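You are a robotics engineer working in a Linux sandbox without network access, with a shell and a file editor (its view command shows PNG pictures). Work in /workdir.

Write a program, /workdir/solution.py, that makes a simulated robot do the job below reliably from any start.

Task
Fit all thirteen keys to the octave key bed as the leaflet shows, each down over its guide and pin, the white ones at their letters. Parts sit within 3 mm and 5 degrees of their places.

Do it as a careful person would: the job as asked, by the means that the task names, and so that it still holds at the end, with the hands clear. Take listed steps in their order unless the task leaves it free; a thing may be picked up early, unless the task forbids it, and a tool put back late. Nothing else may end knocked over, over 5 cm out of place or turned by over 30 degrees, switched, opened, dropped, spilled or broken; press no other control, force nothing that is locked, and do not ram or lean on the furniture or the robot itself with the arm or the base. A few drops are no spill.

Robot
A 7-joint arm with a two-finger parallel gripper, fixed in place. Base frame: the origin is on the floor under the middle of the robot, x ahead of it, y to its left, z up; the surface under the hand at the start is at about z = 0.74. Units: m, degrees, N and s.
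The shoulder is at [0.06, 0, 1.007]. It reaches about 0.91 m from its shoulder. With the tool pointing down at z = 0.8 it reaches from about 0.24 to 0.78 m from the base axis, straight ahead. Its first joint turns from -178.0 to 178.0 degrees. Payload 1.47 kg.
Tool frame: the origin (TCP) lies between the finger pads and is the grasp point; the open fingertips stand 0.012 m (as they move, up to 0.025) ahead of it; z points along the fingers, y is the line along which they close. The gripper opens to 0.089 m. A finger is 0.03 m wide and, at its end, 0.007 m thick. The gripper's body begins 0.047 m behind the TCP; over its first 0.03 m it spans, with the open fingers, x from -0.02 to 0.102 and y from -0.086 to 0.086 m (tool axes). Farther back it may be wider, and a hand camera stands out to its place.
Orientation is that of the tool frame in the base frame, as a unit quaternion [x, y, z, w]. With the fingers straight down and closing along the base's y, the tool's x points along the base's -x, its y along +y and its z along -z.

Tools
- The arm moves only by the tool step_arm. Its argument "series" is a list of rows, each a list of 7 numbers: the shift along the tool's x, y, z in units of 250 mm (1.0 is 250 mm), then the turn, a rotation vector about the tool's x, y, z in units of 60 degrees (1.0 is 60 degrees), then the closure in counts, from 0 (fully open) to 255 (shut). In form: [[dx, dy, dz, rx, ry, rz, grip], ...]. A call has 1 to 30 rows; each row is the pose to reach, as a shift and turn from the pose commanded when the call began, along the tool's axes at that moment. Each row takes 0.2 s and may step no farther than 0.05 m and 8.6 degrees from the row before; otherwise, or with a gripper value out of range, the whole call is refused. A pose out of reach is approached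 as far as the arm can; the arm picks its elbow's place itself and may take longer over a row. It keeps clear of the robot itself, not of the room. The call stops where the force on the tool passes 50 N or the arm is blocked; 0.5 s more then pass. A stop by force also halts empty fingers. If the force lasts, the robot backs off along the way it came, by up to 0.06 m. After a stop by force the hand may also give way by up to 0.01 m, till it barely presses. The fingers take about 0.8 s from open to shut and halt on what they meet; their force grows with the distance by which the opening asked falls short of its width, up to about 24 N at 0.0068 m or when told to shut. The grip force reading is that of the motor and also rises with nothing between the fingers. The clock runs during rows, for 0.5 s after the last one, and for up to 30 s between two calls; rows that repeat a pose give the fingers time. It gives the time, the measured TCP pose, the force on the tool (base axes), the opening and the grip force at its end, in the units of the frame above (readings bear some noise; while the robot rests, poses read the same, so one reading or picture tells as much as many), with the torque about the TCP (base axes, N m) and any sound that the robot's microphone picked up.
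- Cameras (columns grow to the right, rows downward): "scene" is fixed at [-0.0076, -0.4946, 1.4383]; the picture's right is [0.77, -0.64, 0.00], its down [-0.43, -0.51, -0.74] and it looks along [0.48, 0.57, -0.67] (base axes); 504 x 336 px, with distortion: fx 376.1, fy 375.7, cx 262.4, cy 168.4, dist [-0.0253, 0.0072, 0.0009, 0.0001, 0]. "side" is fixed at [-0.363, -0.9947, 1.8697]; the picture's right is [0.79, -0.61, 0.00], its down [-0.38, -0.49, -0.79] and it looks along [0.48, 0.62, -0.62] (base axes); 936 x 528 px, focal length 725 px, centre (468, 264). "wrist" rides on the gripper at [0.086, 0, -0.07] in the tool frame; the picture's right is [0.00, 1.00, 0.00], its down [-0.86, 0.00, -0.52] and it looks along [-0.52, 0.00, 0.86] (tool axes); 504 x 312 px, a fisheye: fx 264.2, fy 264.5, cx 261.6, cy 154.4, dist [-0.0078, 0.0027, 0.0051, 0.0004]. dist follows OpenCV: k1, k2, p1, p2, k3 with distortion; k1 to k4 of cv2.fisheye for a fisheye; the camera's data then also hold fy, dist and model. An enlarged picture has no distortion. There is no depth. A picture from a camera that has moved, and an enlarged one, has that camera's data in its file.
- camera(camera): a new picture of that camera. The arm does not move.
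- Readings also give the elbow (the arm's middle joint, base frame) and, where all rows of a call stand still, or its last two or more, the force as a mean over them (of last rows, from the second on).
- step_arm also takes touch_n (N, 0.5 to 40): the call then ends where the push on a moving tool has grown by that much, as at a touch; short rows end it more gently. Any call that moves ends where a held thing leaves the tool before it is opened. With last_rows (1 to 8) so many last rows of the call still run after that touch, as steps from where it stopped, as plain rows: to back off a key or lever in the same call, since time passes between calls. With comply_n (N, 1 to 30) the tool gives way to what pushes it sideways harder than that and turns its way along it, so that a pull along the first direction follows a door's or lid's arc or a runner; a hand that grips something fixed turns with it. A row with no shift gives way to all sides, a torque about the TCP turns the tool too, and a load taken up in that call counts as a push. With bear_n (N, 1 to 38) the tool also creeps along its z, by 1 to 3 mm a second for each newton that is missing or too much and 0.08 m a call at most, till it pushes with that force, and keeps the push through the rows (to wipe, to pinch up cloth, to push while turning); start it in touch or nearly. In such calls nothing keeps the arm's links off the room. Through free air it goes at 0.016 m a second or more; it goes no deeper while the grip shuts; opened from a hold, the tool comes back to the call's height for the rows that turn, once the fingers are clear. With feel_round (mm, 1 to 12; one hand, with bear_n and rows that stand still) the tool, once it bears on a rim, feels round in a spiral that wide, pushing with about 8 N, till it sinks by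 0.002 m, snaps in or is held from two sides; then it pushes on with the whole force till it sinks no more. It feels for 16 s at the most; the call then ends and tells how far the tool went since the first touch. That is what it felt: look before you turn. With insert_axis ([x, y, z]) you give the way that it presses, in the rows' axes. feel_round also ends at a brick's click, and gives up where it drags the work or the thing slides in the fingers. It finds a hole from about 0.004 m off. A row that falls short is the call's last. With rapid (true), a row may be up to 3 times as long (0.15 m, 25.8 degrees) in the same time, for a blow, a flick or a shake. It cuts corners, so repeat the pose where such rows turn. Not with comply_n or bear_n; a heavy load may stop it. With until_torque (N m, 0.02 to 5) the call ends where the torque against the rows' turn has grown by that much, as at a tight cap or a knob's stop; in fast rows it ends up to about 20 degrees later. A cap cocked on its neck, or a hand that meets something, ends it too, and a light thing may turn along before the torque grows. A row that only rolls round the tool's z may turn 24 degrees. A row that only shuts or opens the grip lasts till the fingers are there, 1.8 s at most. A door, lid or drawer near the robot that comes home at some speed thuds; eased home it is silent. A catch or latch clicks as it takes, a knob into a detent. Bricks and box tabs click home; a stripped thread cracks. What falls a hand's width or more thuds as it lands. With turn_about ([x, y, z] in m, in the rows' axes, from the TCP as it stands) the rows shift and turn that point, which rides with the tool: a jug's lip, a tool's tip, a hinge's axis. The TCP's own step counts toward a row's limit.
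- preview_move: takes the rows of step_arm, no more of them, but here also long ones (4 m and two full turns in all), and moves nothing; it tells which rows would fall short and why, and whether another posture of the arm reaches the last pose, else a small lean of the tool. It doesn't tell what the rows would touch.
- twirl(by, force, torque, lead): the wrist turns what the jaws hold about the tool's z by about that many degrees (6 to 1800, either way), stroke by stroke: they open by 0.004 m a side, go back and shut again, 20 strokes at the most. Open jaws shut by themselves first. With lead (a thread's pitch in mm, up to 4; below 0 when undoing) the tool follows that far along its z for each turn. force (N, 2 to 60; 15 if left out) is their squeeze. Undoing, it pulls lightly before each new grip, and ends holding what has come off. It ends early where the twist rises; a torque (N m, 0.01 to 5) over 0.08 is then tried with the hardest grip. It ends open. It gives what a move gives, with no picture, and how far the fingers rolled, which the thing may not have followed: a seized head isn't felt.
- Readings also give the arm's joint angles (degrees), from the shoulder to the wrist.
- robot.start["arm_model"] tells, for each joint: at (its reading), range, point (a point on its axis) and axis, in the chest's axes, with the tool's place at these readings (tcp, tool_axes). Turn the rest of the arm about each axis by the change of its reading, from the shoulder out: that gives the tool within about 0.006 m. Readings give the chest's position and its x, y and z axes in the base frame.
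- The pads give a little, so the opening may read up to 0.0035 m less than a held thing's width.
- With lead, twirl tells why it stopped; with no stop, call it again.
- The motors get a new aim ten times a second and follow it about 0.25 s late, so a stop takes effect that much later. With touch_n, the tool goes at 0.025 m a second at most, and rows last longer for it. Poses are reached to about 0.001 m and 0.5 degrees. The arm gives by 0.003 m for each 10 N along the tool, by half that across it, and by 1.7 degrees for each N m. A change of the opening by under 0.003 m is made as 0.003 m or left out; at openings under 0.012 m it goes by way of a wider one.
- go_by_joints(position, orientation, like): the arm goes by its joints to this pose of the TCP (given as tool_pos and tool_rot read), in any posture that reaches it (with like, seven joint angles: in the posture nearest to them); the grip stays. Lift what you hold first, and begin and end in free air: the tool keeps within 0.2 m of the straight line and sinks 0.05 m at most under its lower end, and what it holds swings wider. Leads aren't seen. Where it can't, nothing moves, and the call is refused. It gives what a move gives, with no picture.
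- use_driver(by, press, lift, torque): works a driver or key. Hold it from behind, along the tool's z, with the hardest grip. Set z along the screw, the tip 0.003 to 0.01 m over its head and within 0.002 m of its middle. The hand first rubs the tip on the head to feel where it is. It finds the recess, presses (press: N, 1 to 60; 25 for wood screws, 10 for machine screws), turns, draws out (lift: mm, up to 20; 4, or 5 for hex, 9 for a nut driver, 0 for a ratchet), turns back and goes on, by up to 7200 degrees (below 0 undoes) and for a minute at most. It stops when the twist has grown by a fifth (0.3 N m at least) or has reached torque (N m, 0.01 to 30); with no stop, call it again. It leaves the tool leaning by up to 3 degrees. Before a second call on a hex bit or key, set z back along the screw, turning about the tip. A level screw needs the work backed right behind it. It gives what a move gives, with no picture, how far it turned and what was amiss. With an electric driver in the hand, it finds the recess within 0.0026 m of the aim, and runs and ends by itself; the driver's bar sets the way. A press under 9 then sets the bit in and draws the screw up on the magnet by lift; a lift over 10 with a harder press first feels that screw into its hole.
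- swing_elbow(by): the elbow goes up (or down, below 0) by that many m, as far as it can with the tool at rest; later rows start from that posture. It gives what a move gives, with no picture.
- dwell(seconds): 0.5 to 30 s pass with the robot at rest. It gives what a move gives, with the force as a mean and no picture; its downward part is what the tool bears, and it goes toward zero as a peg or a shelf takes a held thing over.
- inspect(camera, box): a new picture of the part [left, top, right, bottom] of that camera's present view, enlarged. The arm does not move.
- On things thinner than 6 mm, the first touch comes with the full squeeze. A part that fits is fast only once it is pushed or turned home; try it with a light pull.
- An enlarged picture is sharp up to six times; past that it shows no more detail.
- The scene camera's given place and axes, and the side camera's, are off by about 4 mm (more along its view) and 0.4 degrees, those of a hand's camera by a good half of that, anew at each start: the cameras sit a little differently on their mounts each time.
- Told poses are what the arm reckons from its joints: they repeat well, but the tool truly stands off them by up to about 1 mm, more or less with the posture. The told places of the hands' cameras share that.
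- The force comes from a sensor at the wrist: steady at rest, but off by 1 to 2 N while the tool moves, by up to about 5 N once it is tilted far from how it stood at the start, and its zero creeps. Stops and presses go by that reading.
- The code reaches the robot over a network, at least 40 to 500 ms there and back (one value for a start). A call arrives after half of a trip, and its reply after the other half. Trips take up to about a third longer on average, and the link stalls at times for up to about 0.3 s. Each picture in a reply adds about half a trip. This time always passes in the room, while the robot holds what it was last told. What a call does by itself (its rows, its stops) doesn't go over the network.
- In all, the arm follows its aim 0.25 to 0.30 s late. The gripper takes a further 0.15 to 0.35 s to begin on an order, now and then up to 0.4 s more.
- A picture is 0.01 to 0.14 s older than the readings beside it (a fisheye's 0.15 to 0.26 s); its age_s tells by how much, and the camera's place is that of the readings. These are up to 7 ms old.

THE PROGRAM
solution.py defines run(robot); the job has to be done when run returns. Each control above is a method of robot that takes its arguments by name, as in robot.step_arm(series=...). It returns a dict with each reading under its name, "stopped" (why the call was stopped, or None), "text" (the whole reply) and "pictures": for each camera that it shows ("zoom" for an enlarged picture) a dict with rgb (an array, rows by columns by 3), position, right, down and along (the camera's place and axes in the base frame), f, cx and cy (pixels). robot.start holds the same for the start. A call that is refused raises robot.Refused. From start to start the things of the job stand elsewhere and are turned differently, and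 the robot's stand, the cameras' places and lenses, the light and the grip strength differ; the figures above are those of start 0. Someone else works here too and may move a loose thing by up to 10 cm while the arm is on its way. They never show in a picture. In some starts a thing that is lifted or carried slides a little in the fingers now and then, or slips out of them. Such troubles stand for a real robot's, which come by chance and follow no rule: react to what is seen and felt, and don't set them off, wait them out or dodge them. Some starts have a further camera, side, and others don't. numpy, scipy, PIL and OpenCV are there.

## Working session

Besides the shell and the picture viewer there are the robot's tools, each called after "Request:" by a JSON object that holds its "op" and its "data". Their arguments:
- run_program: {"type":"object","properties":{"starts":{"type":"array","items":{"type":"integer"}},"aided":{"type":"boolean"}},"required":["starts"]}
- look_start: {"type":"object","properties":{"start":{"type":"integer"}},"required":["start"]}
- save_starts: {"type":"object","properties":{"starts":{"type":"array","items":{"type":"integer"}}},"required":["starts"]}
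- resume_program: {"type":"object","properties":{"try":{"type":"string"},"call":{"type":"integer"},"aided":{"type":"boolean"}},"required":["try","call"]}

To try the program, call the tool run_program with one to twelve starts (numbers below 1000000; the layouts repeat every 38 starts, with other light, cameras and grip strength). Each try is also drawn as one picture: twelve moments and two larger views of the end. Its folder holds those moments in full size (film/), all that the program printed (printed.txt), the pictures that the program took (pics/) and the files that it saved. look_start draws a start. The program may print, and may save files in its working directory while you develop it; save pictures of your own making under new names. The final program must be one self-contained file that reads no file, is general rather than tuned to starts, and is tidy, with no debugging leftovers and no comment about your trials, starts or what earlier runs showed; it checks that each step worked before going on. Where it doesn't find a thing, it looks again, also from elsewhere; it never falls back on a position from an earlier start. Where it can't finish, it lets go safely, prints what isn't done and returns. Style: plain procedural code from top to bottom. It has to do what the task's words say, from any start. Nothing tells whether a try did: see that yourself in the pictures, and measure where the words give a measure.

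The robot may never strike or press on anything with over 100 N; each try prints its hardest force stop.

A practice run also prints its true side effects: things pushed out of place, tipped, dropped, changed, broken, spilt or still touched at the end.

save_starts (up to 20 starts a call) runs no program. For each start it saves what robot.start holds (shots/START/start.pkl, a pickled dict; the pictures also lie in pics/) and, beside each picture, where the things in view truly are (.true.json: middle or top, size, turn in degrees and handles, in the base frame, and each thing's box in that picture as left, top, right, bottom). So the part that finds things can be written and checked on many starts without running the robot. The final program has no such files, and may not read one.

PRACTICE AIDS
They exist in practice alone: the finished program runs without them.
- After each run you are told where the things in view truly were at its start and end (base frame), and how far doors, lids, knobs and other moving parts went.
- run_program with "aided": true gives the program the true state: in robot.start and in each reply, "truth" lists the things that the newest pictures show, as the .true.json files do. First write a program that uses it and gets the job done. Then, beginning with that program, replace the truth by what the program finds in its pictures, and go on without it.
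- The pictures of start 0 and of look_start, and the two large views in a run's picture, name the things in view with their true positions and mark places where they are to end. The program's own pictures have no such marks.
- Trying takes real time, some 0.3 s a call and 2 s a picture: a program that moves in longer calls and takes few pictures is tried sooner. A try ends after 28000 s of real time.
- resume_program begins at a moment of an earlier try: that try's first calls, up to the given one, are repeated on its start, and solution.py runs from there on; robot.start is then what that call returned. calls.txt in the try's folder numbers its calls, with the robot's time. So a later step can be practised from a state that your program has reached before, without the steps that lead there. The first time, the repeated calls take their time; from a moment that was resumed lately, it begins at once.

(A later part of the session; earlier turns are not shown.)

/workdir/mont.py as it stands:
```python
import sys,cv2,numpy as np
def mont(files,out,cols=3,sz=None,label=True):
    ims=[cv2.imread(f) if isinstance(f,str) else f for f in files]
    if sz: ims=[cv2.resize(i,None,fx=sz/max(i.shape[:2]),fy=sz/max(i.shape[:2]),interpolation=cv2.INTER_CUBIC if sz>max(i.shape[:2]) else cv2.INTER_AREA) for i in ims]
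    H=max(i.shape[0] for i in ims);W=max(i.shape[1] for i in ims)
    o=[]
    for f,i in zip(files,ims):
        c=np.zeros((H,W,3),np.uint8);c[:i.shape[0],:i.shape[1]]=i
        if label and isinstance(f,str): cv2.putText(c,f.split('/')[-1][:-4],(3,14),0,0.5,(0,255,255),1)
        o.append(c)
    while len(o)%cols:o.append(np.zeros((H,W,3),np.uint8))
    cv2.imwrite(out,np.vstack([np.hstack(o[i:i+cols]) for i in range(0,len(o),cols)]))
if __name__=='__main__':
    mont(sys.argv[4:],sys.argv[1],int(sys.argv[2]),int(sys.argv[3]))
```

View /workdir/tmp/m.png

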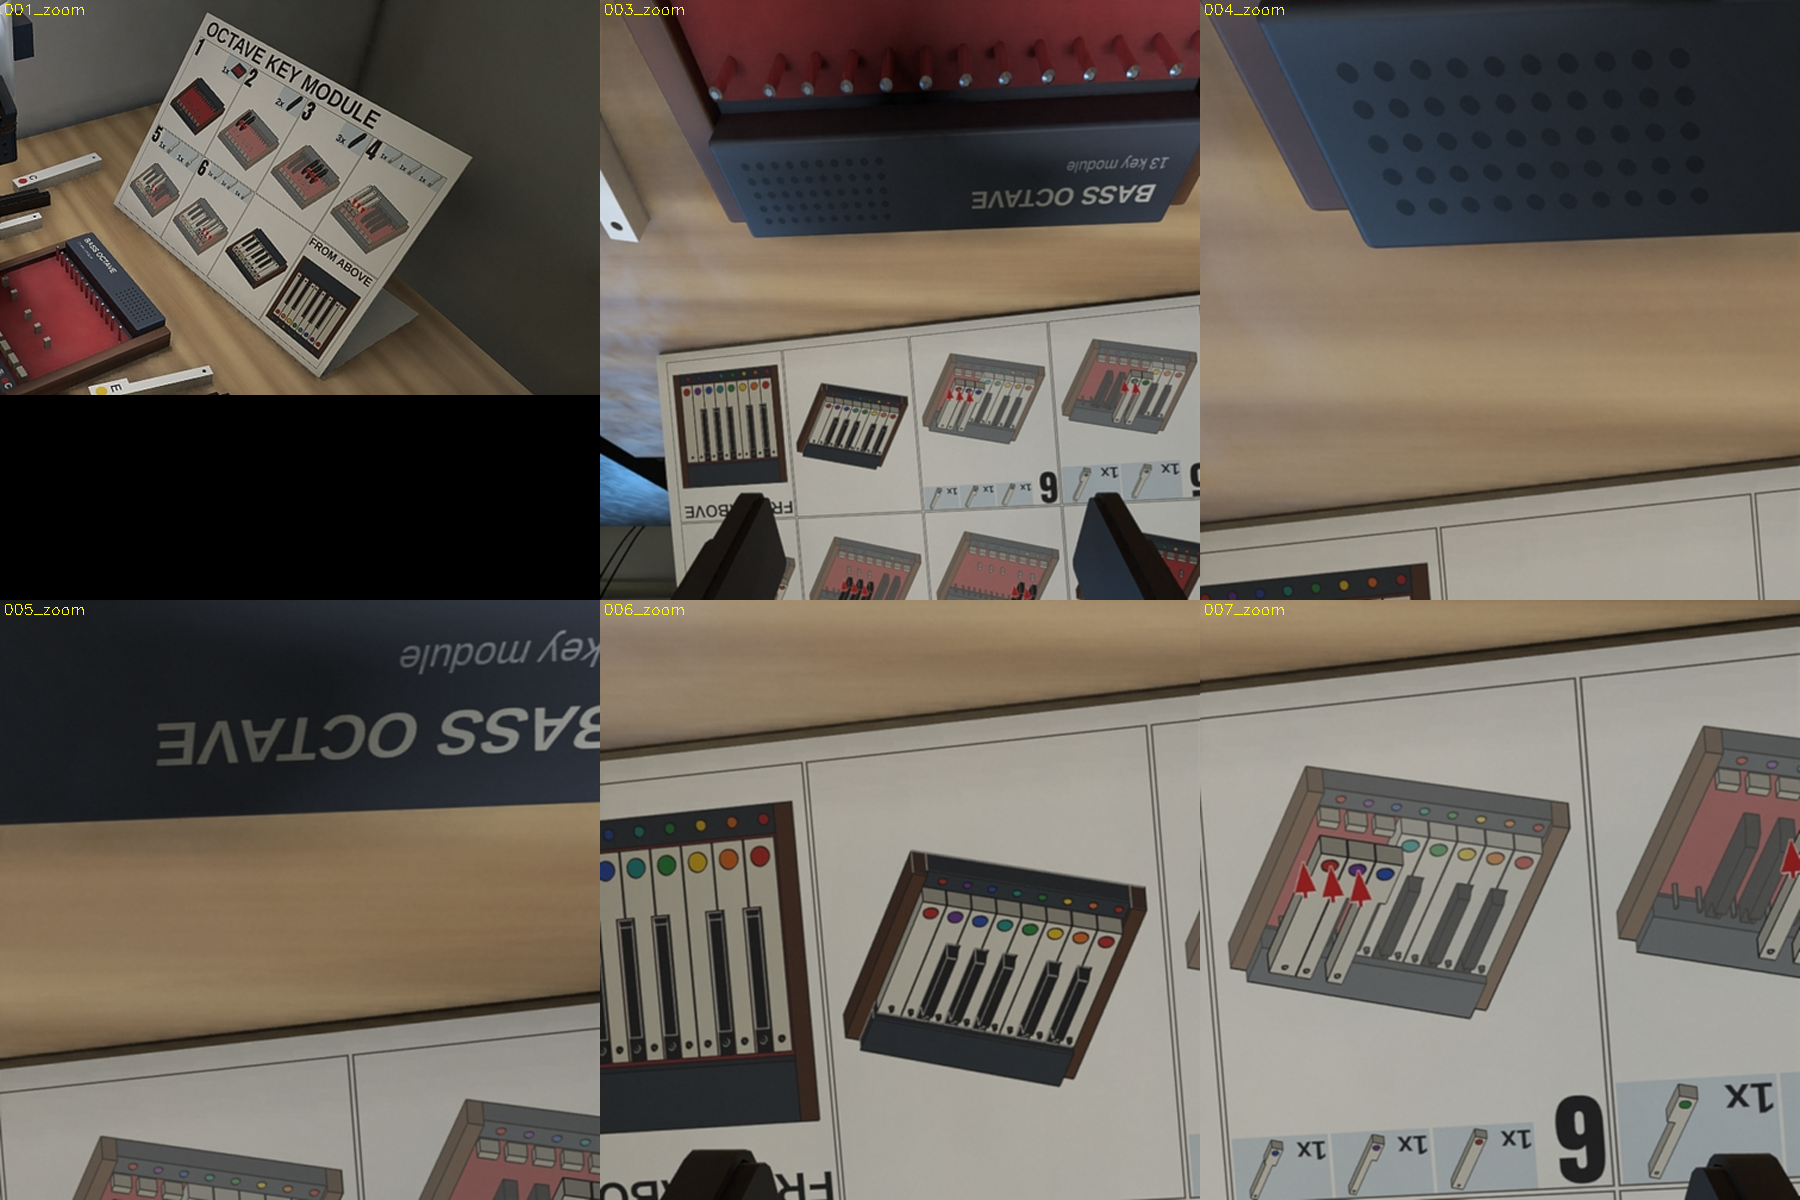

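View /workdir/tmp/m2.png

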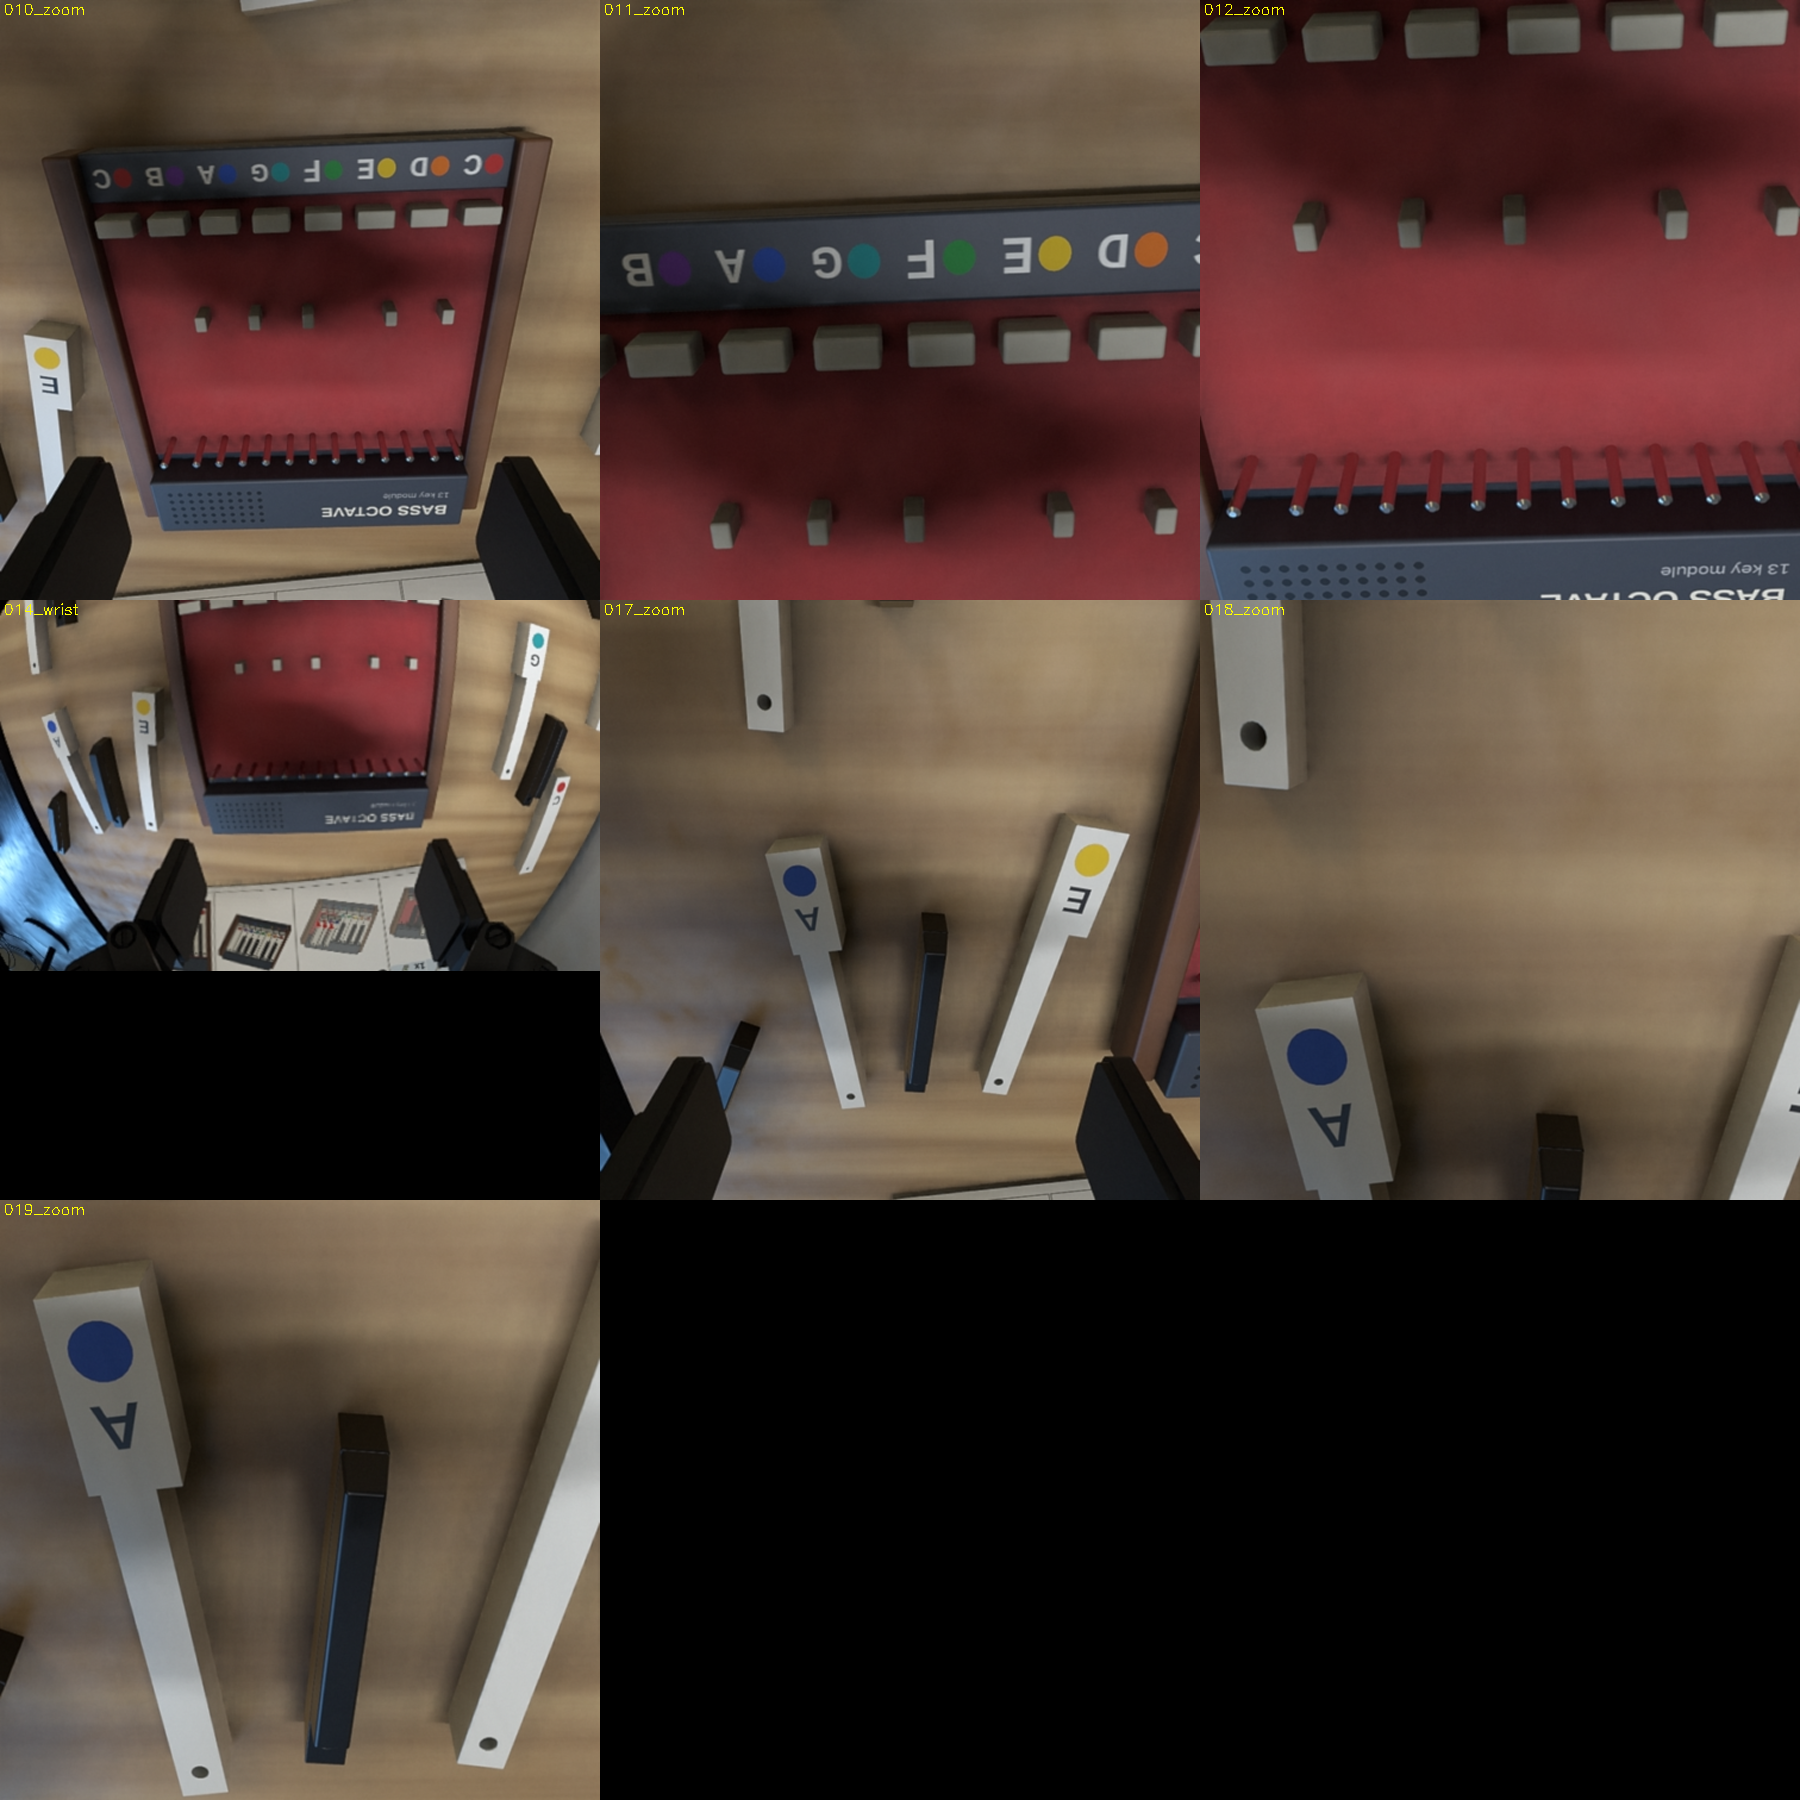

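```bash
cd /workdir; cat > truths.py <<'E'
import pickle, json, numpy as np
def truth(s):
    d=pickle.load(open(f'/workdir/shots/{s}/start.pkl','rb'))
    th={}
    for c in d['pictures']:
        for x in json.load(open(f'/workdir/shots/{s}/pics/000_{c}.true.json'))['things']:
            th[(x['name'],tuple(x['centre']))]=x
    return d,list(th.values())
E
cat > /tmp/a.py <<'E'
import sys; sys.path.insert(0,'/workdir')
from truths import *
import cv2
def rect(x):
    a=np.radians(x['yaw']);R=np.array([[np.cos(a),-np.sin(a)],[np.sin(a),np.cos(a)]])
    w,l=x['size'][0]/2,x['size'][1]/2
    return np.array([[-w,-l],[w,-l],[w,l],[-w,l]])@R.T+x['centre'][:2]
def dense(r):
    return np.vstack([np.linspace(r[i],r[(i+1)%4],80) for i in range(4)])
for s in range(38):
    d,th=truth(s)
    keys=[x for x in th if x['name'].endswith(' key')]
    bed=[x for x in th if 'bed' in x['name']][0]
    other=[(x['name'],x['centre']) for x in th if x not in keys and x is not bed and 'leaflet' not in x['name']]
    rs=[np.hypot(x['centre'][0]-0.06,x['centre'][1]) for x in keys]
    gaps=[]
    for k in keys:
        gaps.append(min(np.linalg.norm(dense(rect(k))[:,None]-dense(rect(o))[None],axis=2).min() for o in keys+[bed] if o is not k))
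    print(s,len(keys),'r',np.round(sorted(rs)[:1]+sorted(rs)[-3:],3),keys[int(np.argmax(rs))]['name'],'bed r %.3f'%np.hypot(bed['centre'][0]-.06,bed['centre'][1]),'gap',np.round(sorted(gaps)[:5],3),set(x['tilt'] for x in keys),set(x['foot_top_z'][0] for x in keys),other)
E
python3 /tmp/a.py
```

```text
0 13 r [0.298 0.544 0.545 0.607] high c note key bed r 0.380 gap [0.015 0.015 0.019 0.019 0.022] {0} {0.74} []
1 13 r [0.393 0.662 0.712 0.774] high c note key bed r 0.499 gap [0.018 0.018 0.023 0.023 0.024] {0} {0.74} []
2 13 r [0.355 0.658 0.685 0.711] high c note key bed r 0.552 gap [0.02  0.02  0.028 0.028 0.031] {0} {0.74} []
3 13 r [0.375 0.671 0.678 0.752] high c note key bed r 0.501 gap [0.023 0.023 0.024 0.03  0.03 ] {0} {0.74} []
4 13 r [0.32  0.646 0.648 0.679] high c note key bed r 0.544 gap [0.018 0.018 0.019 0.019 0.02 ] {0} {0.74} []
5 13 r [0.267 0.557 0.653 0.656] sharp key bed r 0.439 gap [0.017 0.017 0.02  0.02  0.02 ] {0} {0.74} []
6 13 r [0.36  0.586 0.66  0.744] high c note key bed r 0.397 gap [0.018 0.018 0.022 0.022 0.023] {0} {0.74} []
7 13 r [0.395 0.691 0.705 0.725] high c note key bed r 0.492 gap [0.017 0.017 0.023 0.029 0.029] {0} {0.74} []
8 13 r [0.361 0.649 0.661 0.738] high c note key bed r 0.565 gap [0.018 0.018 0.022 0.022 0.025] {0} {0.74} []
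9 13 r [0.404 0.697 0.777 0.817] high c note key bed r 0.567 gap [0.017 0.018 0.019 0.022 0.022] {0} {0.74} []
10 13 r [0.292 0.563 0.589 0.633] sharp key bed r 0.406 gap [0.015 0.015 0.019 0.019 0.02 ] {0} {0.74} []
11 13 r [0.273 0.568 0.587 0.633] sharp key bed r 0.367 gap [0.02  0.02  0.02  0.021 0.021] {0} {0.74} []
12 13 r [0.346 0.692 0.708 0.759] high c note key bed r 0.541 gap [0.016 0.019 0.019 0.019 0.019] {0} {0.74} []
13 13 r [0.338 0.584 0.599 0.72 ] sharp key bed r 0.458 gap [0.014 0.014 0.018 0.018 0.022] {0} {0.74} []
14 13 r [0.422 0.695 0.717 0.811] sharp key bed r 0.574 gap [0.018 0.019 0.019 0.021 0.023] {0} {0.74} []
15 13 r [0.321 0.601 0.605 0.771] high c note key bed r 0.493 gap [0.018 0.018 0.022 0.024 0.025] {0} {0.74} [('notebook cover', [0.597, -0.493, 0.767]), ('blue notebook', [0.597, -0.492, 0.758])]
16 13 r [0.19  0.527 0.548 0.59 ] sharp key bed r 0.434 gap [0.024 0.024 0.025 0.025 0.026] {0} {0.74} []
17 13 r [0.332 0.645 0.66  0.796] high c note key bed r 0.565 gap [0.016 0.016 0.019 0.02  0.02 ] {0} {0.74} []
18 13 r [0.272 0.579 0.594 0.666] high c note key bed r 0.487 gap [0.014 0.018 0.018 0.023 0.023] {0} {0.74} []
19 13 r [0.363 0.605 0.606 0.693] sharp key bed r 0.437 gap [0.019 0.019 0.021 0.021 0.021] {0} {0.74} []
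20 13 r [0.261 0.576 0.642 0.67 ] sharp key bed r 0.416 gap [0.018 0.018 0.02  0.02  0.022] {0} {0.74} []
21 13 r [0.301 0.559 0.565 0.622] high c note key bed r 0.357 gap [0.016 0.016 0.018 0.018 0.021] {0} {0.74} [('notebook cover', [0.547, -0.543, 0.767]), ('blue notebook', [0.547, -0.542, 0.758])]
22 13 r [0.286 0.578 0.618 0.659] high c note key bed r 0.399 gap [0.021 0.025 0.025 0.025 0.025] {0} {0.74} []
23 13 r [0.369 0.648 0.659 0.67 ] high c note key bed r 0.558 gap [0.016 0.016 0.023 0.023 0.024] {0} {0.74} []
24 13 r [0.371 0.708 0.718 0.748] a note key bed r 0.536 gap [0.015 0.015 0.017 0.029 0.029] {0} {0.74} []
25 13 r [0.34  0.637 0.669 0.678] high c note key bed r 0.528 gap [0.017 0.017 0.018 0.018 0.025] {0} {0.74} []
26 13 r [0.291 0.535 0.537 0.658] high c note key bed r 0.316 gap [0.022 0.022 0.022 0.022 0.022] {0} {0.74} []
27 13 r [0.297 0.527 0.575 0.59 ] sharp key bed r 0.408 gap [0.022 0.022 0.022 0.025 0.025] {0} {0.74} [('notebook cover', [0.547, -0.643, 0.767]), ('blue notebook', [0.547, -0.642, 0.758])]
28 13 r [0.315 0.66  0.744 0.761] sharp key bed r 0.535 gap [0.017 0.017 0.019 0.019 0.026] {0} {0.74} []
29 13 r [0.445 0.706 0.714 0.805] sharp key bed r 0.619 gap [0.018 0.018 0.02  0.02  0.024] {0} {0.74} []
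30 13 r [0.336 0.65  0.658 0.728] sharp key bed r 0.516 gap [0.018 0.019 0.019 0.022 0.022] {0} {0.74} []
31 13 r [0.45  0.701 0.709 0.846] high c note key bed r 0.550 gap [0.019 0.019 0.019 0.019 0.021] {0} {0.74} []
32 13 r [0.293 0.538 0.548 0.68 ] high c note key bed r 0.405 gap [0.019 0.019 0.021 0.021 0.023] {0} {0.74} []
33 13 r [0.346 0.595 0.607 0.67 ] sharp key bed r 0.412 gap [0.015 0.015 0.016 0.016 0.021] {0} {0.74} []
34 13 r [0.434 0.725 0.743 0.799] high c note key bed r 0.610 gap [0.02  0.022 0.023 0.024 0.025] {0} {0.74} []
35 13 r [0.307 0.609 0.706 0.812] high c note key bed r 0.430 gap [0.018 0.024 0.026 0.026 0.027] {0} {0.74} []
36 13 r [0.391 0.682 0.698 0.7  ] sharp key bed r 0.568 gap [0.017 0.017 0.022 0.022 0.023] {0} {0.74} []
37 13 r [0.244 0.598 0.622 0.71 ] high c note key bed r 0.407 gap [0.022 0.022 0.023 0.023 0.024] {0} {0.74} []
```

```bash
cd /workdir; cat > /tmp/c.py <<'E'
import sys; sys.path.insert(0,'/workdir')
from truths import *
import cv2
from mont import mont
def rect(x):
    a=np.radians(x['yaw']);R=np.array([[np.cos(a),-np.sin(a)],[np.sin(a),np.cos(a)]])
    w,l=x['size'][0]/2,x['size'][1]/2
    return np.array([[-w,-l],[w,-l],[w,l],[-w,l]])@R.T+x['centre'][:2]
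ims=[]
from scipy.spatial.transform import Rotation as Rot
for s in [1,9,14,15,16,17,22,29,31,34,35,13]:
    d,th=truth(s)
    # top view from side camera
    c=d['pictures']['side']
    n=500
    X,Y=np.meshgrid(np.linspace(-0.2,1.1,n),np.linspace(1.0,-0.5,int(n*1.5/1.3)))
    P=np.stack([X,Y,0*X+0.75],-1)-c['position']
    u=c['f']*(P@c['right'])/(P@c['along'])+c['cx'];v=c['f']*(P@c['down'])/(P@c['along'])+c['cy']
    im=cv2.remap(c['rgb'][:,:,::-1],u.astype('f4'),v.astype('f4'),cv2.INTER_LINEAR)
    f=lambda p:np.int32(np.stack([(p[...,0]+.2)/1.3*n,(1.0-p[...,1])/1.3*n],-1))
    for x in th:
        cv2.polylines(im,[f(rect(x))],True,(0,255,0),1)
    for r in (0.18,0.72): cv2.circle(im,tuple(f(np.array([0.06,0]))),int(r/1.3*n),(255,255,0))
    cv2.putText(im,str(s),(5,20),0,0.7,(0,255,255),2)
    ims.append(im)
mont(ims,'tmp/m.png',4)
E
python3 /tmp/c.py
```

```text
Traceback (most recent call last):
  File "/tmp/c.py", line 22, in <module>
    cv2.polylines(im,[f(rect(x))],True,(0,255,0),1)
                        ~~~~^^^
  File "/tmp/c.py", line 6, in rect
    a=np.radians(x['yaw']);R=np.array([[np.cos(a),-np.sin(a)],[np.sin(a),np.cos(a)]])
                 ~^^^^^^^
KeyError: 'yaw'
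```

View /workdir/tmp/m.png

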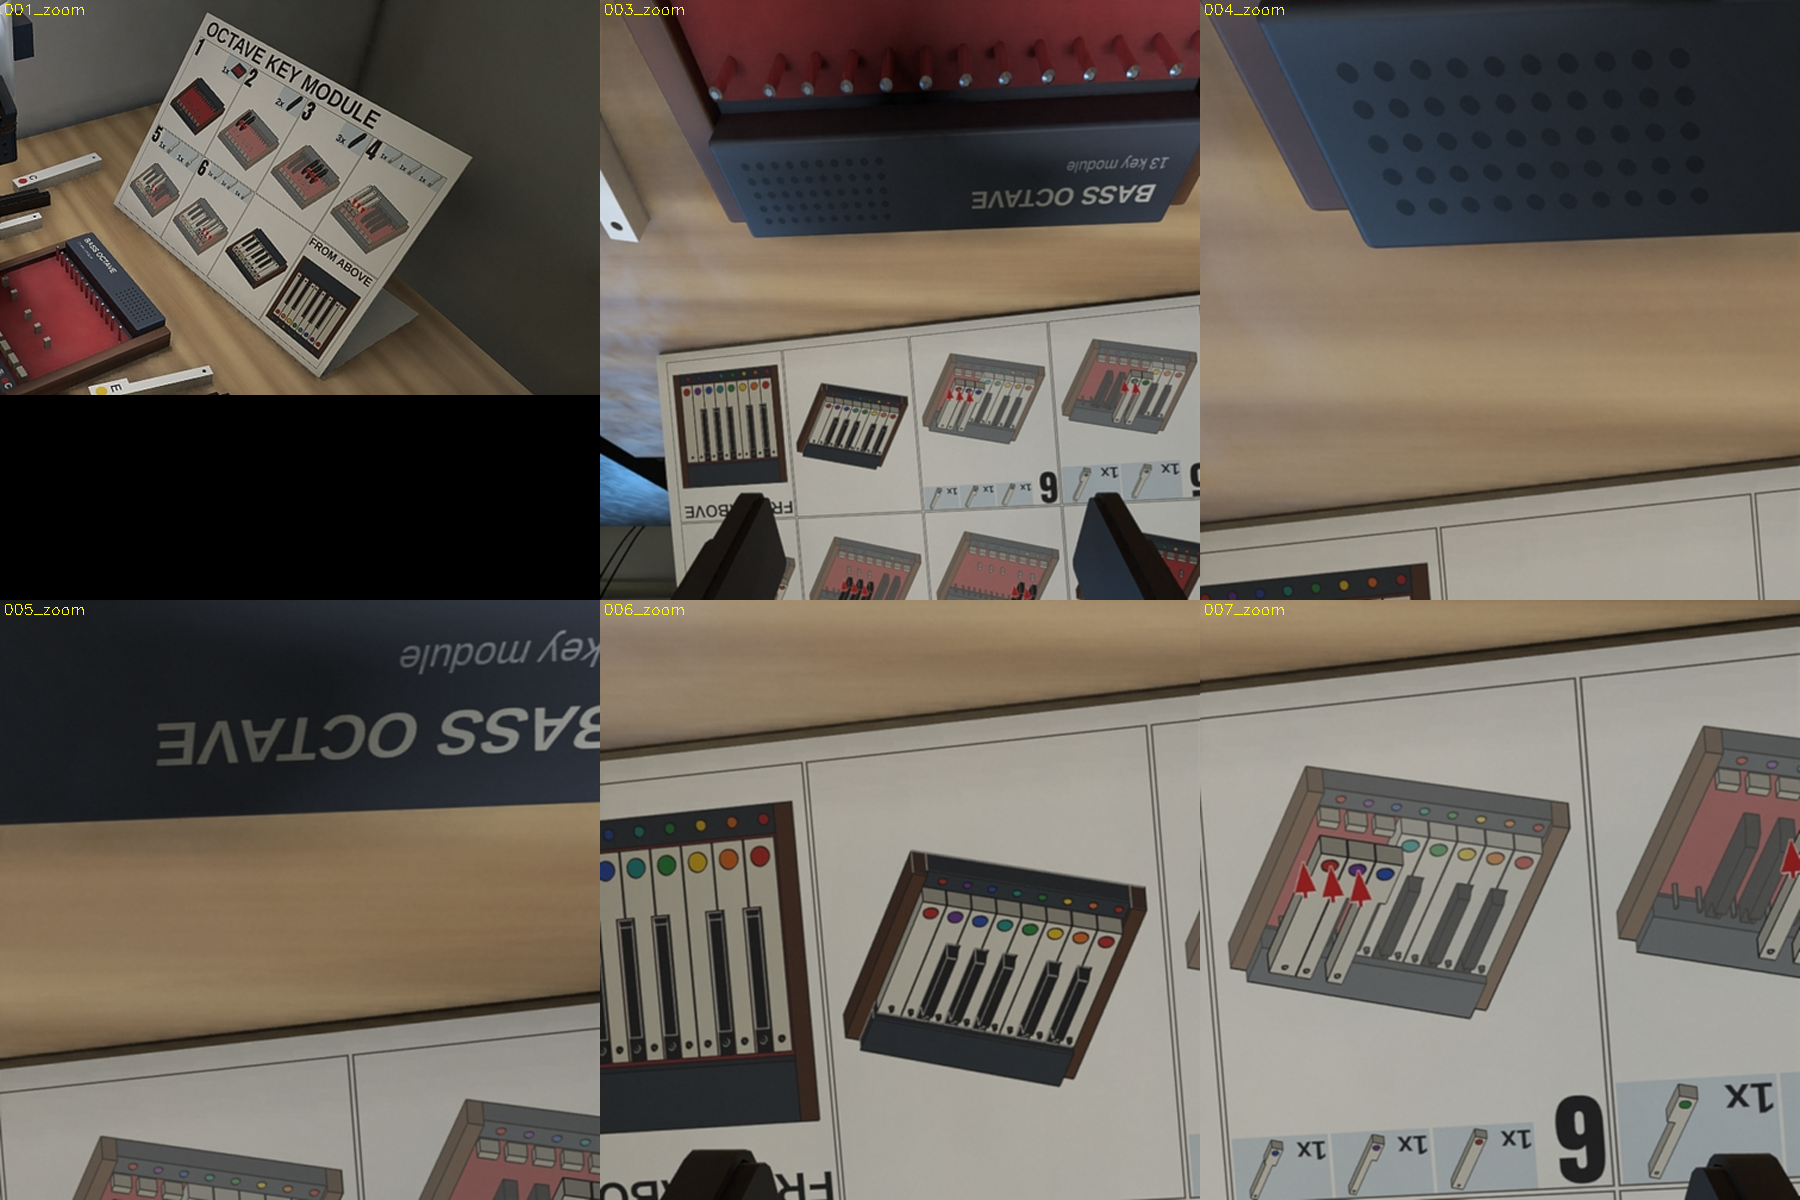

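```bash
cd /workdir; sed -i "s/^        cv2.polylines/        if 'yaw' in x: cv2.polylines/; s/n=500/n=400/" /tmp/c.py; python3 /tmp/c.py
```

```text
(no output)
```

View /workdir/tmp/m.png

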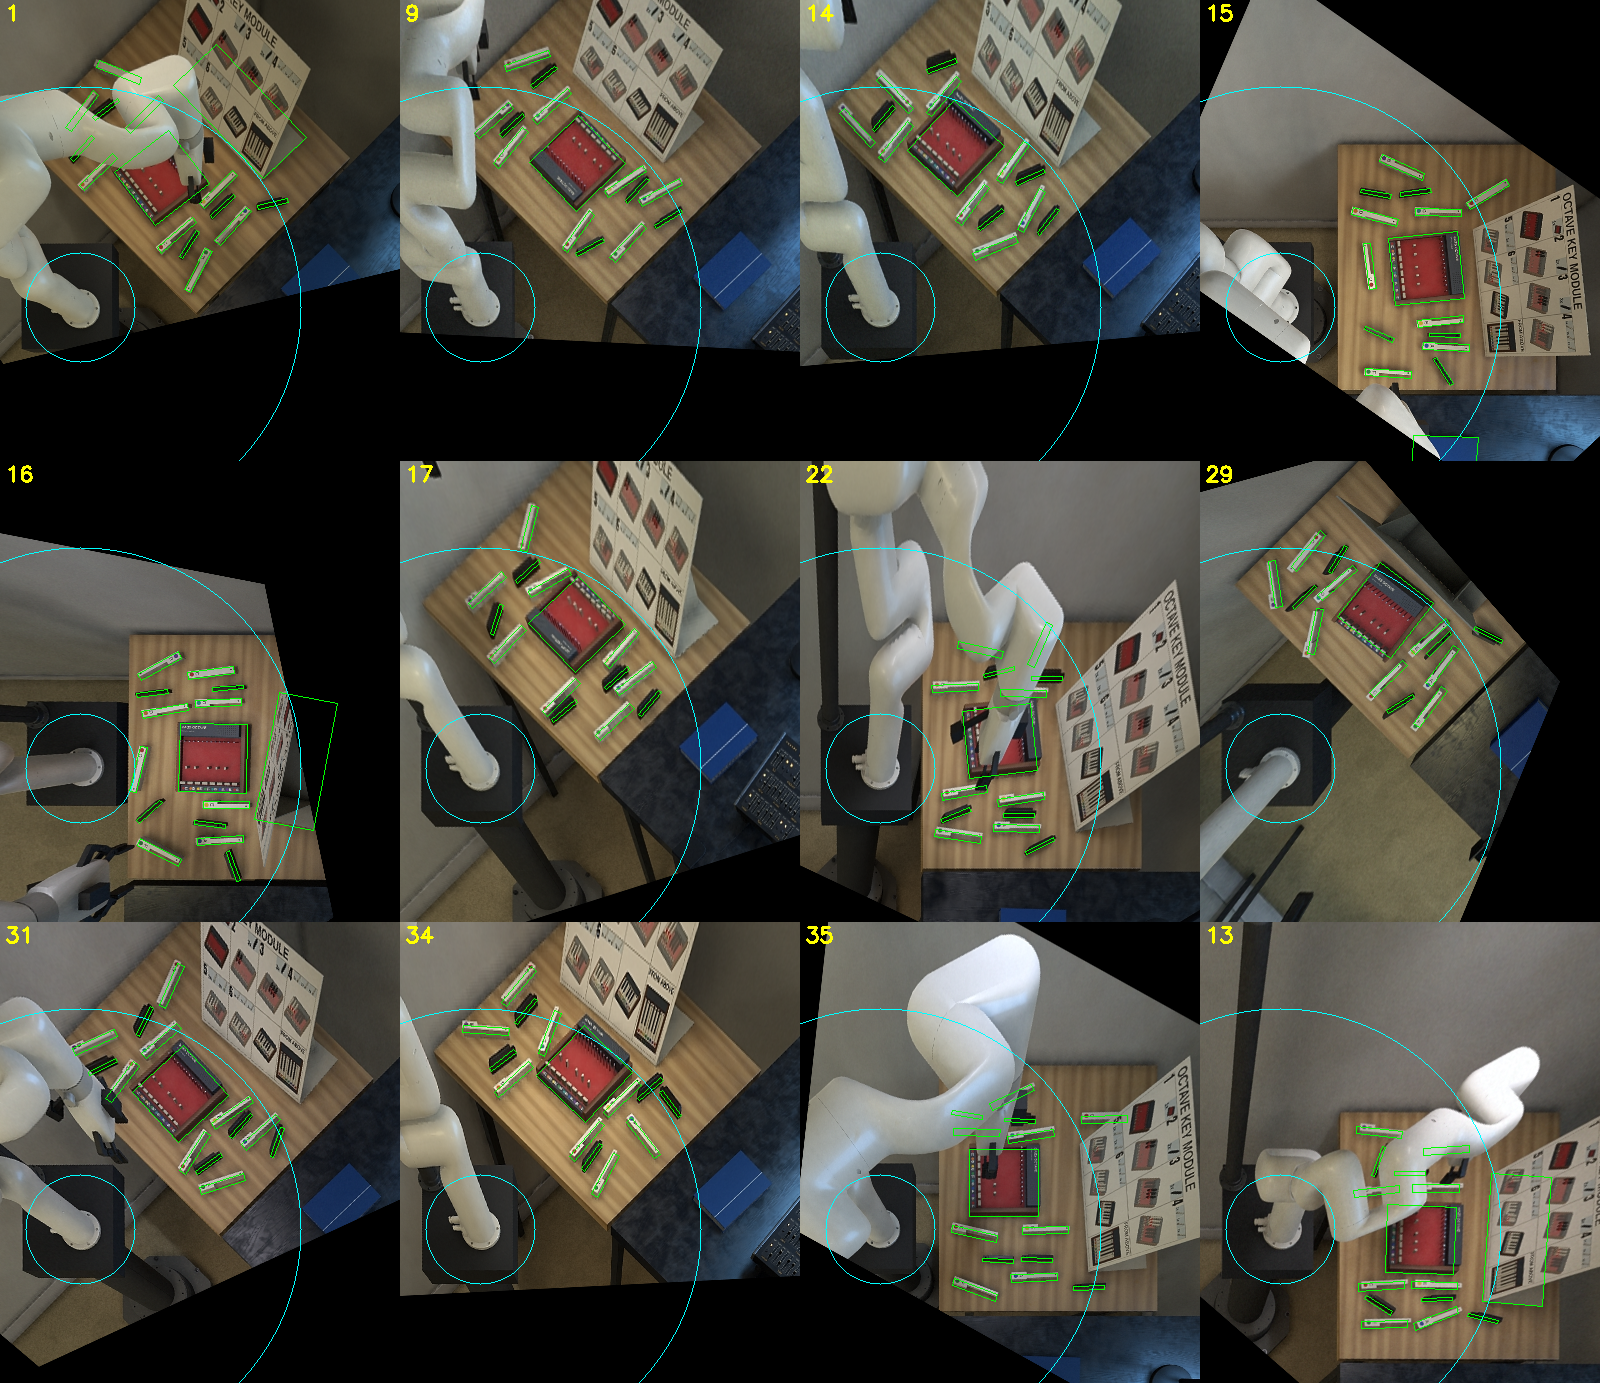

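```bash
cd /workdir; mkdir -p src; cat > src/explib.py <<'E'
import numpy as np, cv2, pickle
from scipy.spatial.transform import Rotation as Rot
S={}
LOG=[]
def T_(R=np.eye(3),p=(0,0,0)):
    T=np.eye(4);T[:3,:3]=R;T[:3,3]=p;return T
def rot(ax,a): return T_(Rot.from_euler(ax,a,degrees=True).as_matrix())
def tr(x=0,y=0,z=0): return T_(p=(x,y,z))
def down(p,yaw):
    "tool x along yaw"
    return tr(*p)@rot('z',yaw)@rot('x',180)
def tool(r=None):
    r=r or S['r']
    return T_(Rot.from_quat(r['tool_rot']).as_matrix(),r['tool_pos'])
def campose(c):
    R=np.array([c['right'],c['down'],c['along']]).T
    u,_,v=np.linalg.svd(R); return T_(u@v,c['position'])
def init(robot):
    S['r']=robot.start;S['robot']=robot;S['grip']=0
    S['wrist']=robot.start['pictures']['wrist']
    S['mount']=np.linalg.inv(tool())@campose(S['wrist'])
def err(T):
    D=np.linalg.inv(T)@tool()
    return np.round(D[:3,3]*1000,2),np.round(Rot.from_matrix(D[:3,:3]).as_rotvec(degrees=True),2)
def move(T,grip=None,step=0.04,hold=1,say=True,**kw):
    if grip is not None:S['grip']=grip
    D=np.linalg.inv(tool())@T
    d=D[:3,3];w=Rot.from_matrix(D[:3,:3]).as_rotvec(degrees=True)
    n=int(max(np.linalg.norm(d)/step,np.linalg.norm(w)/8))+1
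    rows=[list(d*k/n/0.25)+list(w*k/n/60)+[S['grip']] for k in range(1,n+1)]
    rows+=[rows[-1]]*hold
    r=S['robot'].step_arm(series=[[float(x) for x in q] for q in rows[:30]],**kw);S['r']=r
    if say: print('move t',r['t'],'err',*err(T),'q',r['joint angles'],'F',r['contact_force'],'op',r['opening'],r['gripper_force'],r['stopped'])
    return r
def joints(T,like=None):
    kw={} if like is None else {'like':[float(x) for x in like]}
    r=S['robot'].go_by_joints(position=[float(x) for x in T[:3,3]],orientation=[float(x) for x in Rot.from_matrix(T[:3,:3]).as_quat()],**kw);S['r']=r
    print('joints t',r['t'],'err',*err(T),'q',r['joint angles'],r['stopped'])
    return r
def fish(P):
    C=np.linalg.inv(tool()@S['mount']);Q=np.array(P)@C[:3,:3].T+C[:3,3]
    c=S['wrist'];r=np.hypot(Q[:,0],Q[:,1]);th=np.arctan2(r,Q[:,2]);k=c['dist']
    td=th*(1+k[0]*th**2+k[1]*th**4+k[2]*th**6+k[3]*th**8)
    return np.stack([c['f']*td*Q[:,0]/r+c['cx'],c['fy']*td*Q[:,1]/r+c['cy']],1)
def zoom(P,name,m=6,box=None):
    if box is None:
        uv=fish(P);lo=uv.min(0)-m;hi=uv.max(0)+m
        box=[max(lo[0],0),max(lo[1],0),min(hi[0],504),min(hi[1],312)]
    box=[int(b) for b in box]
    try:r=S['robot'].inspect(camera='wrist',box=box)
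    except S['robot'].Refused as e:
        print('refused',name,box,e);return
    z=r['pictures']['zoom'];print(name,box,z['f'],z['cx'],z['cy'],z['rgb'].shape)
    LOG.append(dict(name=name,pic=z,tool=tool(),mount=S['mount'],opening=S['r']['opening'],truth=r.get('truth')))
    return z
def shot(name,cam='wrist'):
    r=S['robot'].camera(camera=cam);z=r['pictures'][cam]
    LOG.append(dict(name=name,pic=z,tool=tool(),mount=S['mount'],opening=S['r']['opening'],truth=r.get('truth')))
    return r
def save(): pickle.dump(LOG,open('log.pkl','wb'))
def thing(name,k=0,r=None):
    t=[x for x in (r or S['robot'].start)['truth'] if x['name']==name][k]
    return tr(t['centre'][0],t['centre'][1],0.74)@rot('z',t['yaw'])
def pts(T,P): return np.array(P,float)@T[:3,:3].T+T[:3,3]
def corners(x,y,z): return [[a,b,c] for a in x for b in y for c in z]
E
cat > /tmp/e.py <<'E'
def aim(target,dist,yaw,elev):
    "camera axis at target from dist; tool x along yaw; elev = pitch of the tool"
    T=down((0,0,0),yaw)@rot('y',elev)
    C=T@S['mount']
    T[:3,3]=np.array(target)-C[:3,2]*dist-C[:3,3]
    return T
def run(robot):
    init(robot)
    B=thing('octave key bed')
    joints(down((0.45,0.02,0.98),0),[0,0,0,110,0,70,0])
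    c=B[:3,3]+[0,0,0.02]
    allb=pts(B,corners((-.11,.11),(-.112,.112),(0,.045)))
    for i,(yaw,el,d) in enumerate([(0,20,0.27),(0,0,0.26),(60,0,0.26),(120,10,0.26),(160,0,.26),(80,-15,.26),(0,0,0.3),(-70,0,0.26),(-140,0,0.26),(-90,20,0.26)]):
        T=aim(c,d,yaw,el)
        move(T);move(T)
        zoom(allb,f'bed{i}')
        if i in (0,):
            for j,(x,y) in enumerate([(a,b) for b in ((-.112,0),(0,.112)) for a in ((-.11,0),(0,.11))]):
                zoom(pts(B,corners(x,y,(0.01,.03))),f'bedq{j}')
    # settling test
    T=down((0.45,0.02,0.85),0)
    for k in range(4): move(T)
    for k in range(3): move(T@tr(z=0.025),touch_n=4)
    for k in range(3): move(T@tr(x=0.0003*k,z=0.025)@rot('z',0.1*k))
    for k in range(3): move(T)
    T=aim(pts(B,[[0.0,0.0,0.02]])[0],0.15,-90,-25)
    move(T);shot('side')
    zoom(pts(B,corners((0,.03),(0.045,.075),(0.01,.04))),'pins')
    zoom(pts(B,corners((0,.03),(-0.112,-.06),(0.01,.03))),'guides')
    zoom(pts(B,corners((0,.03),(-0.045,-.01),(0.01,.03))),'sguides')
    move(tr(z=0.1)@tool())
    for nm,k in (('a note key',0),('sharp key',3),('sharp key',4)):
        K=thing(nm,k);L=0.075 if 'note' in nm else 0.051
        yk=np.degrees(np.arctan2(K[1,1],K[0,1]))
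        for yaw,el,d in ((yk,20,0.2),(yk-90,-10,.16),(yk-150,0,0.16)):
            if nm=='sharp key' and k==3 and yaw!=yk: continue
            T=aim(K[:3,3]+[0,0,0.02],d,yaw,el);move(T)
            zoom(pts(K,corners((-.012,.012),(-L,L),(0,.03))),f'{nm}{k}_{int(yaw-yk)}')
        move(down(tool()[:3,3]+[0,0,0.03],-60))
    save()
E
cat src/explib.py /tmp/e.py > solution.py
```

```text
(no output)
```

Request:
{"op": "run_program", "data": {"starts": [5], "aided": true}}

```text
start 5: the program ran to its end; ended at 107 s after 71 calls; force stops 0; side effects: none; picture: runs/005_start5/film.png
truly, at the start (base frame, m): octave key bed middle [0.498, 0.022, 0.762], turned -88.0 degrees; low c note key middle [0.308, -0.1, 0.75], turned 180.0 degrees; d note key middle [0.322, 0.071, 0.75], turned -173.0 degrees; e note key middle [0.557, -0.132, 0.75], turned -100.0 degrees; f note key middle [0.371, -0.246, 0.75], turned -95.0 degrees; g note key middle [0.491, 0.213, 0.75], turned -91.0 degrees; a note key middle [0.565, -0.236, 0.75], turned -83.0 degrees; b note key middle [0.428, 0.342, 0.75], turned -92.0 degrees; high c note key middle [0.637, 0.305, 0.75], turned -86.0 degrees; sharp key middle [0.549, 0.26, 0.755], turned -95.0 degrees; sharp key middle [0.345, 0.277, 0.755], turned 127.0 degrees; sharp key middle [0.578, -0.189, 0.755], turned -95.0 degrees; sharp key middle [0.64, -0.306, 0.755], turned -116.0 degrees; sharp key middle [0.359, -0.201, 0.755], turned -90.0 degrees; key module leaflet middle [0.812, 0.014, 0.873], turned -81.0 degrees
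truly, at the end (base frame, m): octave key bed middle [0.498, 0.022, 0.762], turned -88.0 degrees; low c note key middle [0.308, -0.1, 0.75], turned 180.0 degrees; d note key middle [0.322, 0.071, 0.75], turned -173.0 degrees; e note key middle [0.557, -0.132, 0.75], turned -100.0 degrees; f note key middle [0.371, -0.246, 0.75], turned -95.0 degrees; g note key middle [0.491, 0.213, 0.75], turned -91.0 degrees; a note key middle [0.565, -0.236, 0.75], turned -83.0 degrees; b note key middle [0.428, 0.342, 0.75], turned -92.0 degrees; high c note key middle [0.637, 0.305, 0.75], turned -86.0 degrees; sharp key middle [0.549, 0.26, 0.755], turned -95.0 degrees; sharp key middle [0.345, 0.277, 0.755], turned 127.0 degrees; sharp key middle [0.578, -0.189, 0.755], turned -95.0 degrees; sharp key middle [0.64, -0.306, 0.755], turned -116.0 degrees; sharp key middle [0.359, -0.201, 0.755], turned -90.0 degrees
truly, parts that move: notebook cover turns from 0 (shut) to 178 (open) degrees: -0 at the start, -0 to -0 on the way, -0 at the end
-0.1, -0.1] op 0.0888 0.1 None
move t 67.3 err [-0.8  0.3  0.5] [ 0.   -0.11 -0.  ] q [6.3, -4.3, -3.4, 143.1, -0.4, 41.3, 3.2] F [0.0, 0.0, 0.1] op 0.0888 0.1 None
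move t 70.8 err [-0.34 -1.   -0.63] [0.13 0.09 0.22] q [-0.3, 11.8, -9.0, 130.6, 36.7, 48.1, 53.7] F [0.0, 0.2, 0.1] op 0.0888 0.0 None
pins [105, 101, 195, 191] 1175.1 806.7 296.0 (504, 504, 3)
guides [355, 97, 469, 171] 768.7 -284.5 329.9 (504, 504, 3)
sguides [274, 96, 362, 174] 1399.8 -66.3 362.6 (504, 504, 3)
move t 74.4 err [ 0.33  1.3  -0.26] [ 0.16  0.16 -0.04] q [-0.3, 0.5, -10.4, 126.5, 28.4, 60.9, 63.8] F [-0.2, 0.0, 0.2] op 0.0888 0.1 None
move t 78.3 err [ 0.58 -0.59  0.88] [ 0.4   0.34 -0.15] q [-19.0, 13.4, -9.4, 124.4, 29.8, 29.0, -59.5] F [-0.1, -0.1, 0.2] op 0.0888 0.1 None
a note key0_0 [240, 48, 286, 255] 608.1 248.3 259.7 (504, 504, 3)
move t 82.2 err [0.21 0.24 0.73] [-0.09 -0.01  0.33] q [-7.7, 33.7, -25.5, 96.8, 25.0, 61.1, 39.2] F [-0.3, 0.2, 0.1] op 0.0888 0.0 None
a note key0_-90 [128, 115, 393, 186] 454.8 254.4 259.3 (504, 504, 3)
move t 85.3 err [-0.73 -0.36 -0.63] [ 0.   0.  -0.2] q [9.4, 32.7, -39.2, 104.7, 25.8, 51.8, 101.1] F [-0.2, 0.1, 0.0] op 0.0888 0.0 None
a note key0_-150 [189, 24, 363, 247] 526.8 216.2 300.4 (504, 504, 3)
move t 89.1 err [-0.47  0.42  0.3 ] [-0.04  0.16  0.  ] q [-2.4, 25.6, -25.3, 104.4, 13.3, 52.8, 26.4] F [-0.1, 0.0, 0.3] op 0.0888 0.0 None
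move t 91.1 err [-0.1   0.99  0.2 ] [ 0.08 -0.17  0.06] q [-11.8, 28.2, -17.6, 105.5, 17.5, 28.5, -14.0] F [-0.2, 0.1, 0.2] op 0.0888 0.2 None
sharp key3_0 [237, 79, 283, 227] 873.6 257.2 256.7 (504, 504, 3)
move t 93.5 err [-0.73 -0.54  0.3 ] [-0.24  0.27 -0.1 ] q [-9.9, 39.4, -25.7, 77.5, 17.1, 66.8, 22.8] F [-0.4, 0.2, 0.1] op 0.0888 0.0 None
move t 96.2 err [ 0.29 -0.65 -0.5 ] [0.19 0.39 0.27] q [-12.1, -26.8, -32.2, 164.9, 0.1, 23.2, -43.1] F [-0.2, 0.0, 0.3] op 0.0888 0.0 None
sharp key4_0 [239, 80, 285, 228] 874.3 250.3 253.1 (504, 504, 3)
move t 100.1 err [ 0.45 -0.81  0.59] [-0.34 -0.23 -0.13] q [-24.1, -1.0, -14.6, 142.9, 10.6, 45.3, 43.3] F [0.0, 0.1, 0.2] op 0.0888 0.0 None
sharp key4_-90 [166, 114, 358, 186] 656.4 250.6 263.4 (504, 504, 3)
move t 103.2 err [-0.08  0.06  0.07] [0.22 0.06 0.09] q [-25.9, -6.5, -7.8, 150.1, -1.8, 36.1, 118.0] F [-0.2, -0.1, 0.1] op 0.0888 0.1 None
sharp key4_-150 [202, 59, 337, 230] 728.3 227.2 283.1 (504, 504, 3)
move t 107.2 err [-0.3  -0.29  0.  ] [-0.06 -0.1  -0.1 ] q [-18.1, -11.1, -15.6, 148.2, -4.3, 42.6, 29.7] F [-0.2, 0.1, 0.2] op 0.0888 0.1 None
```

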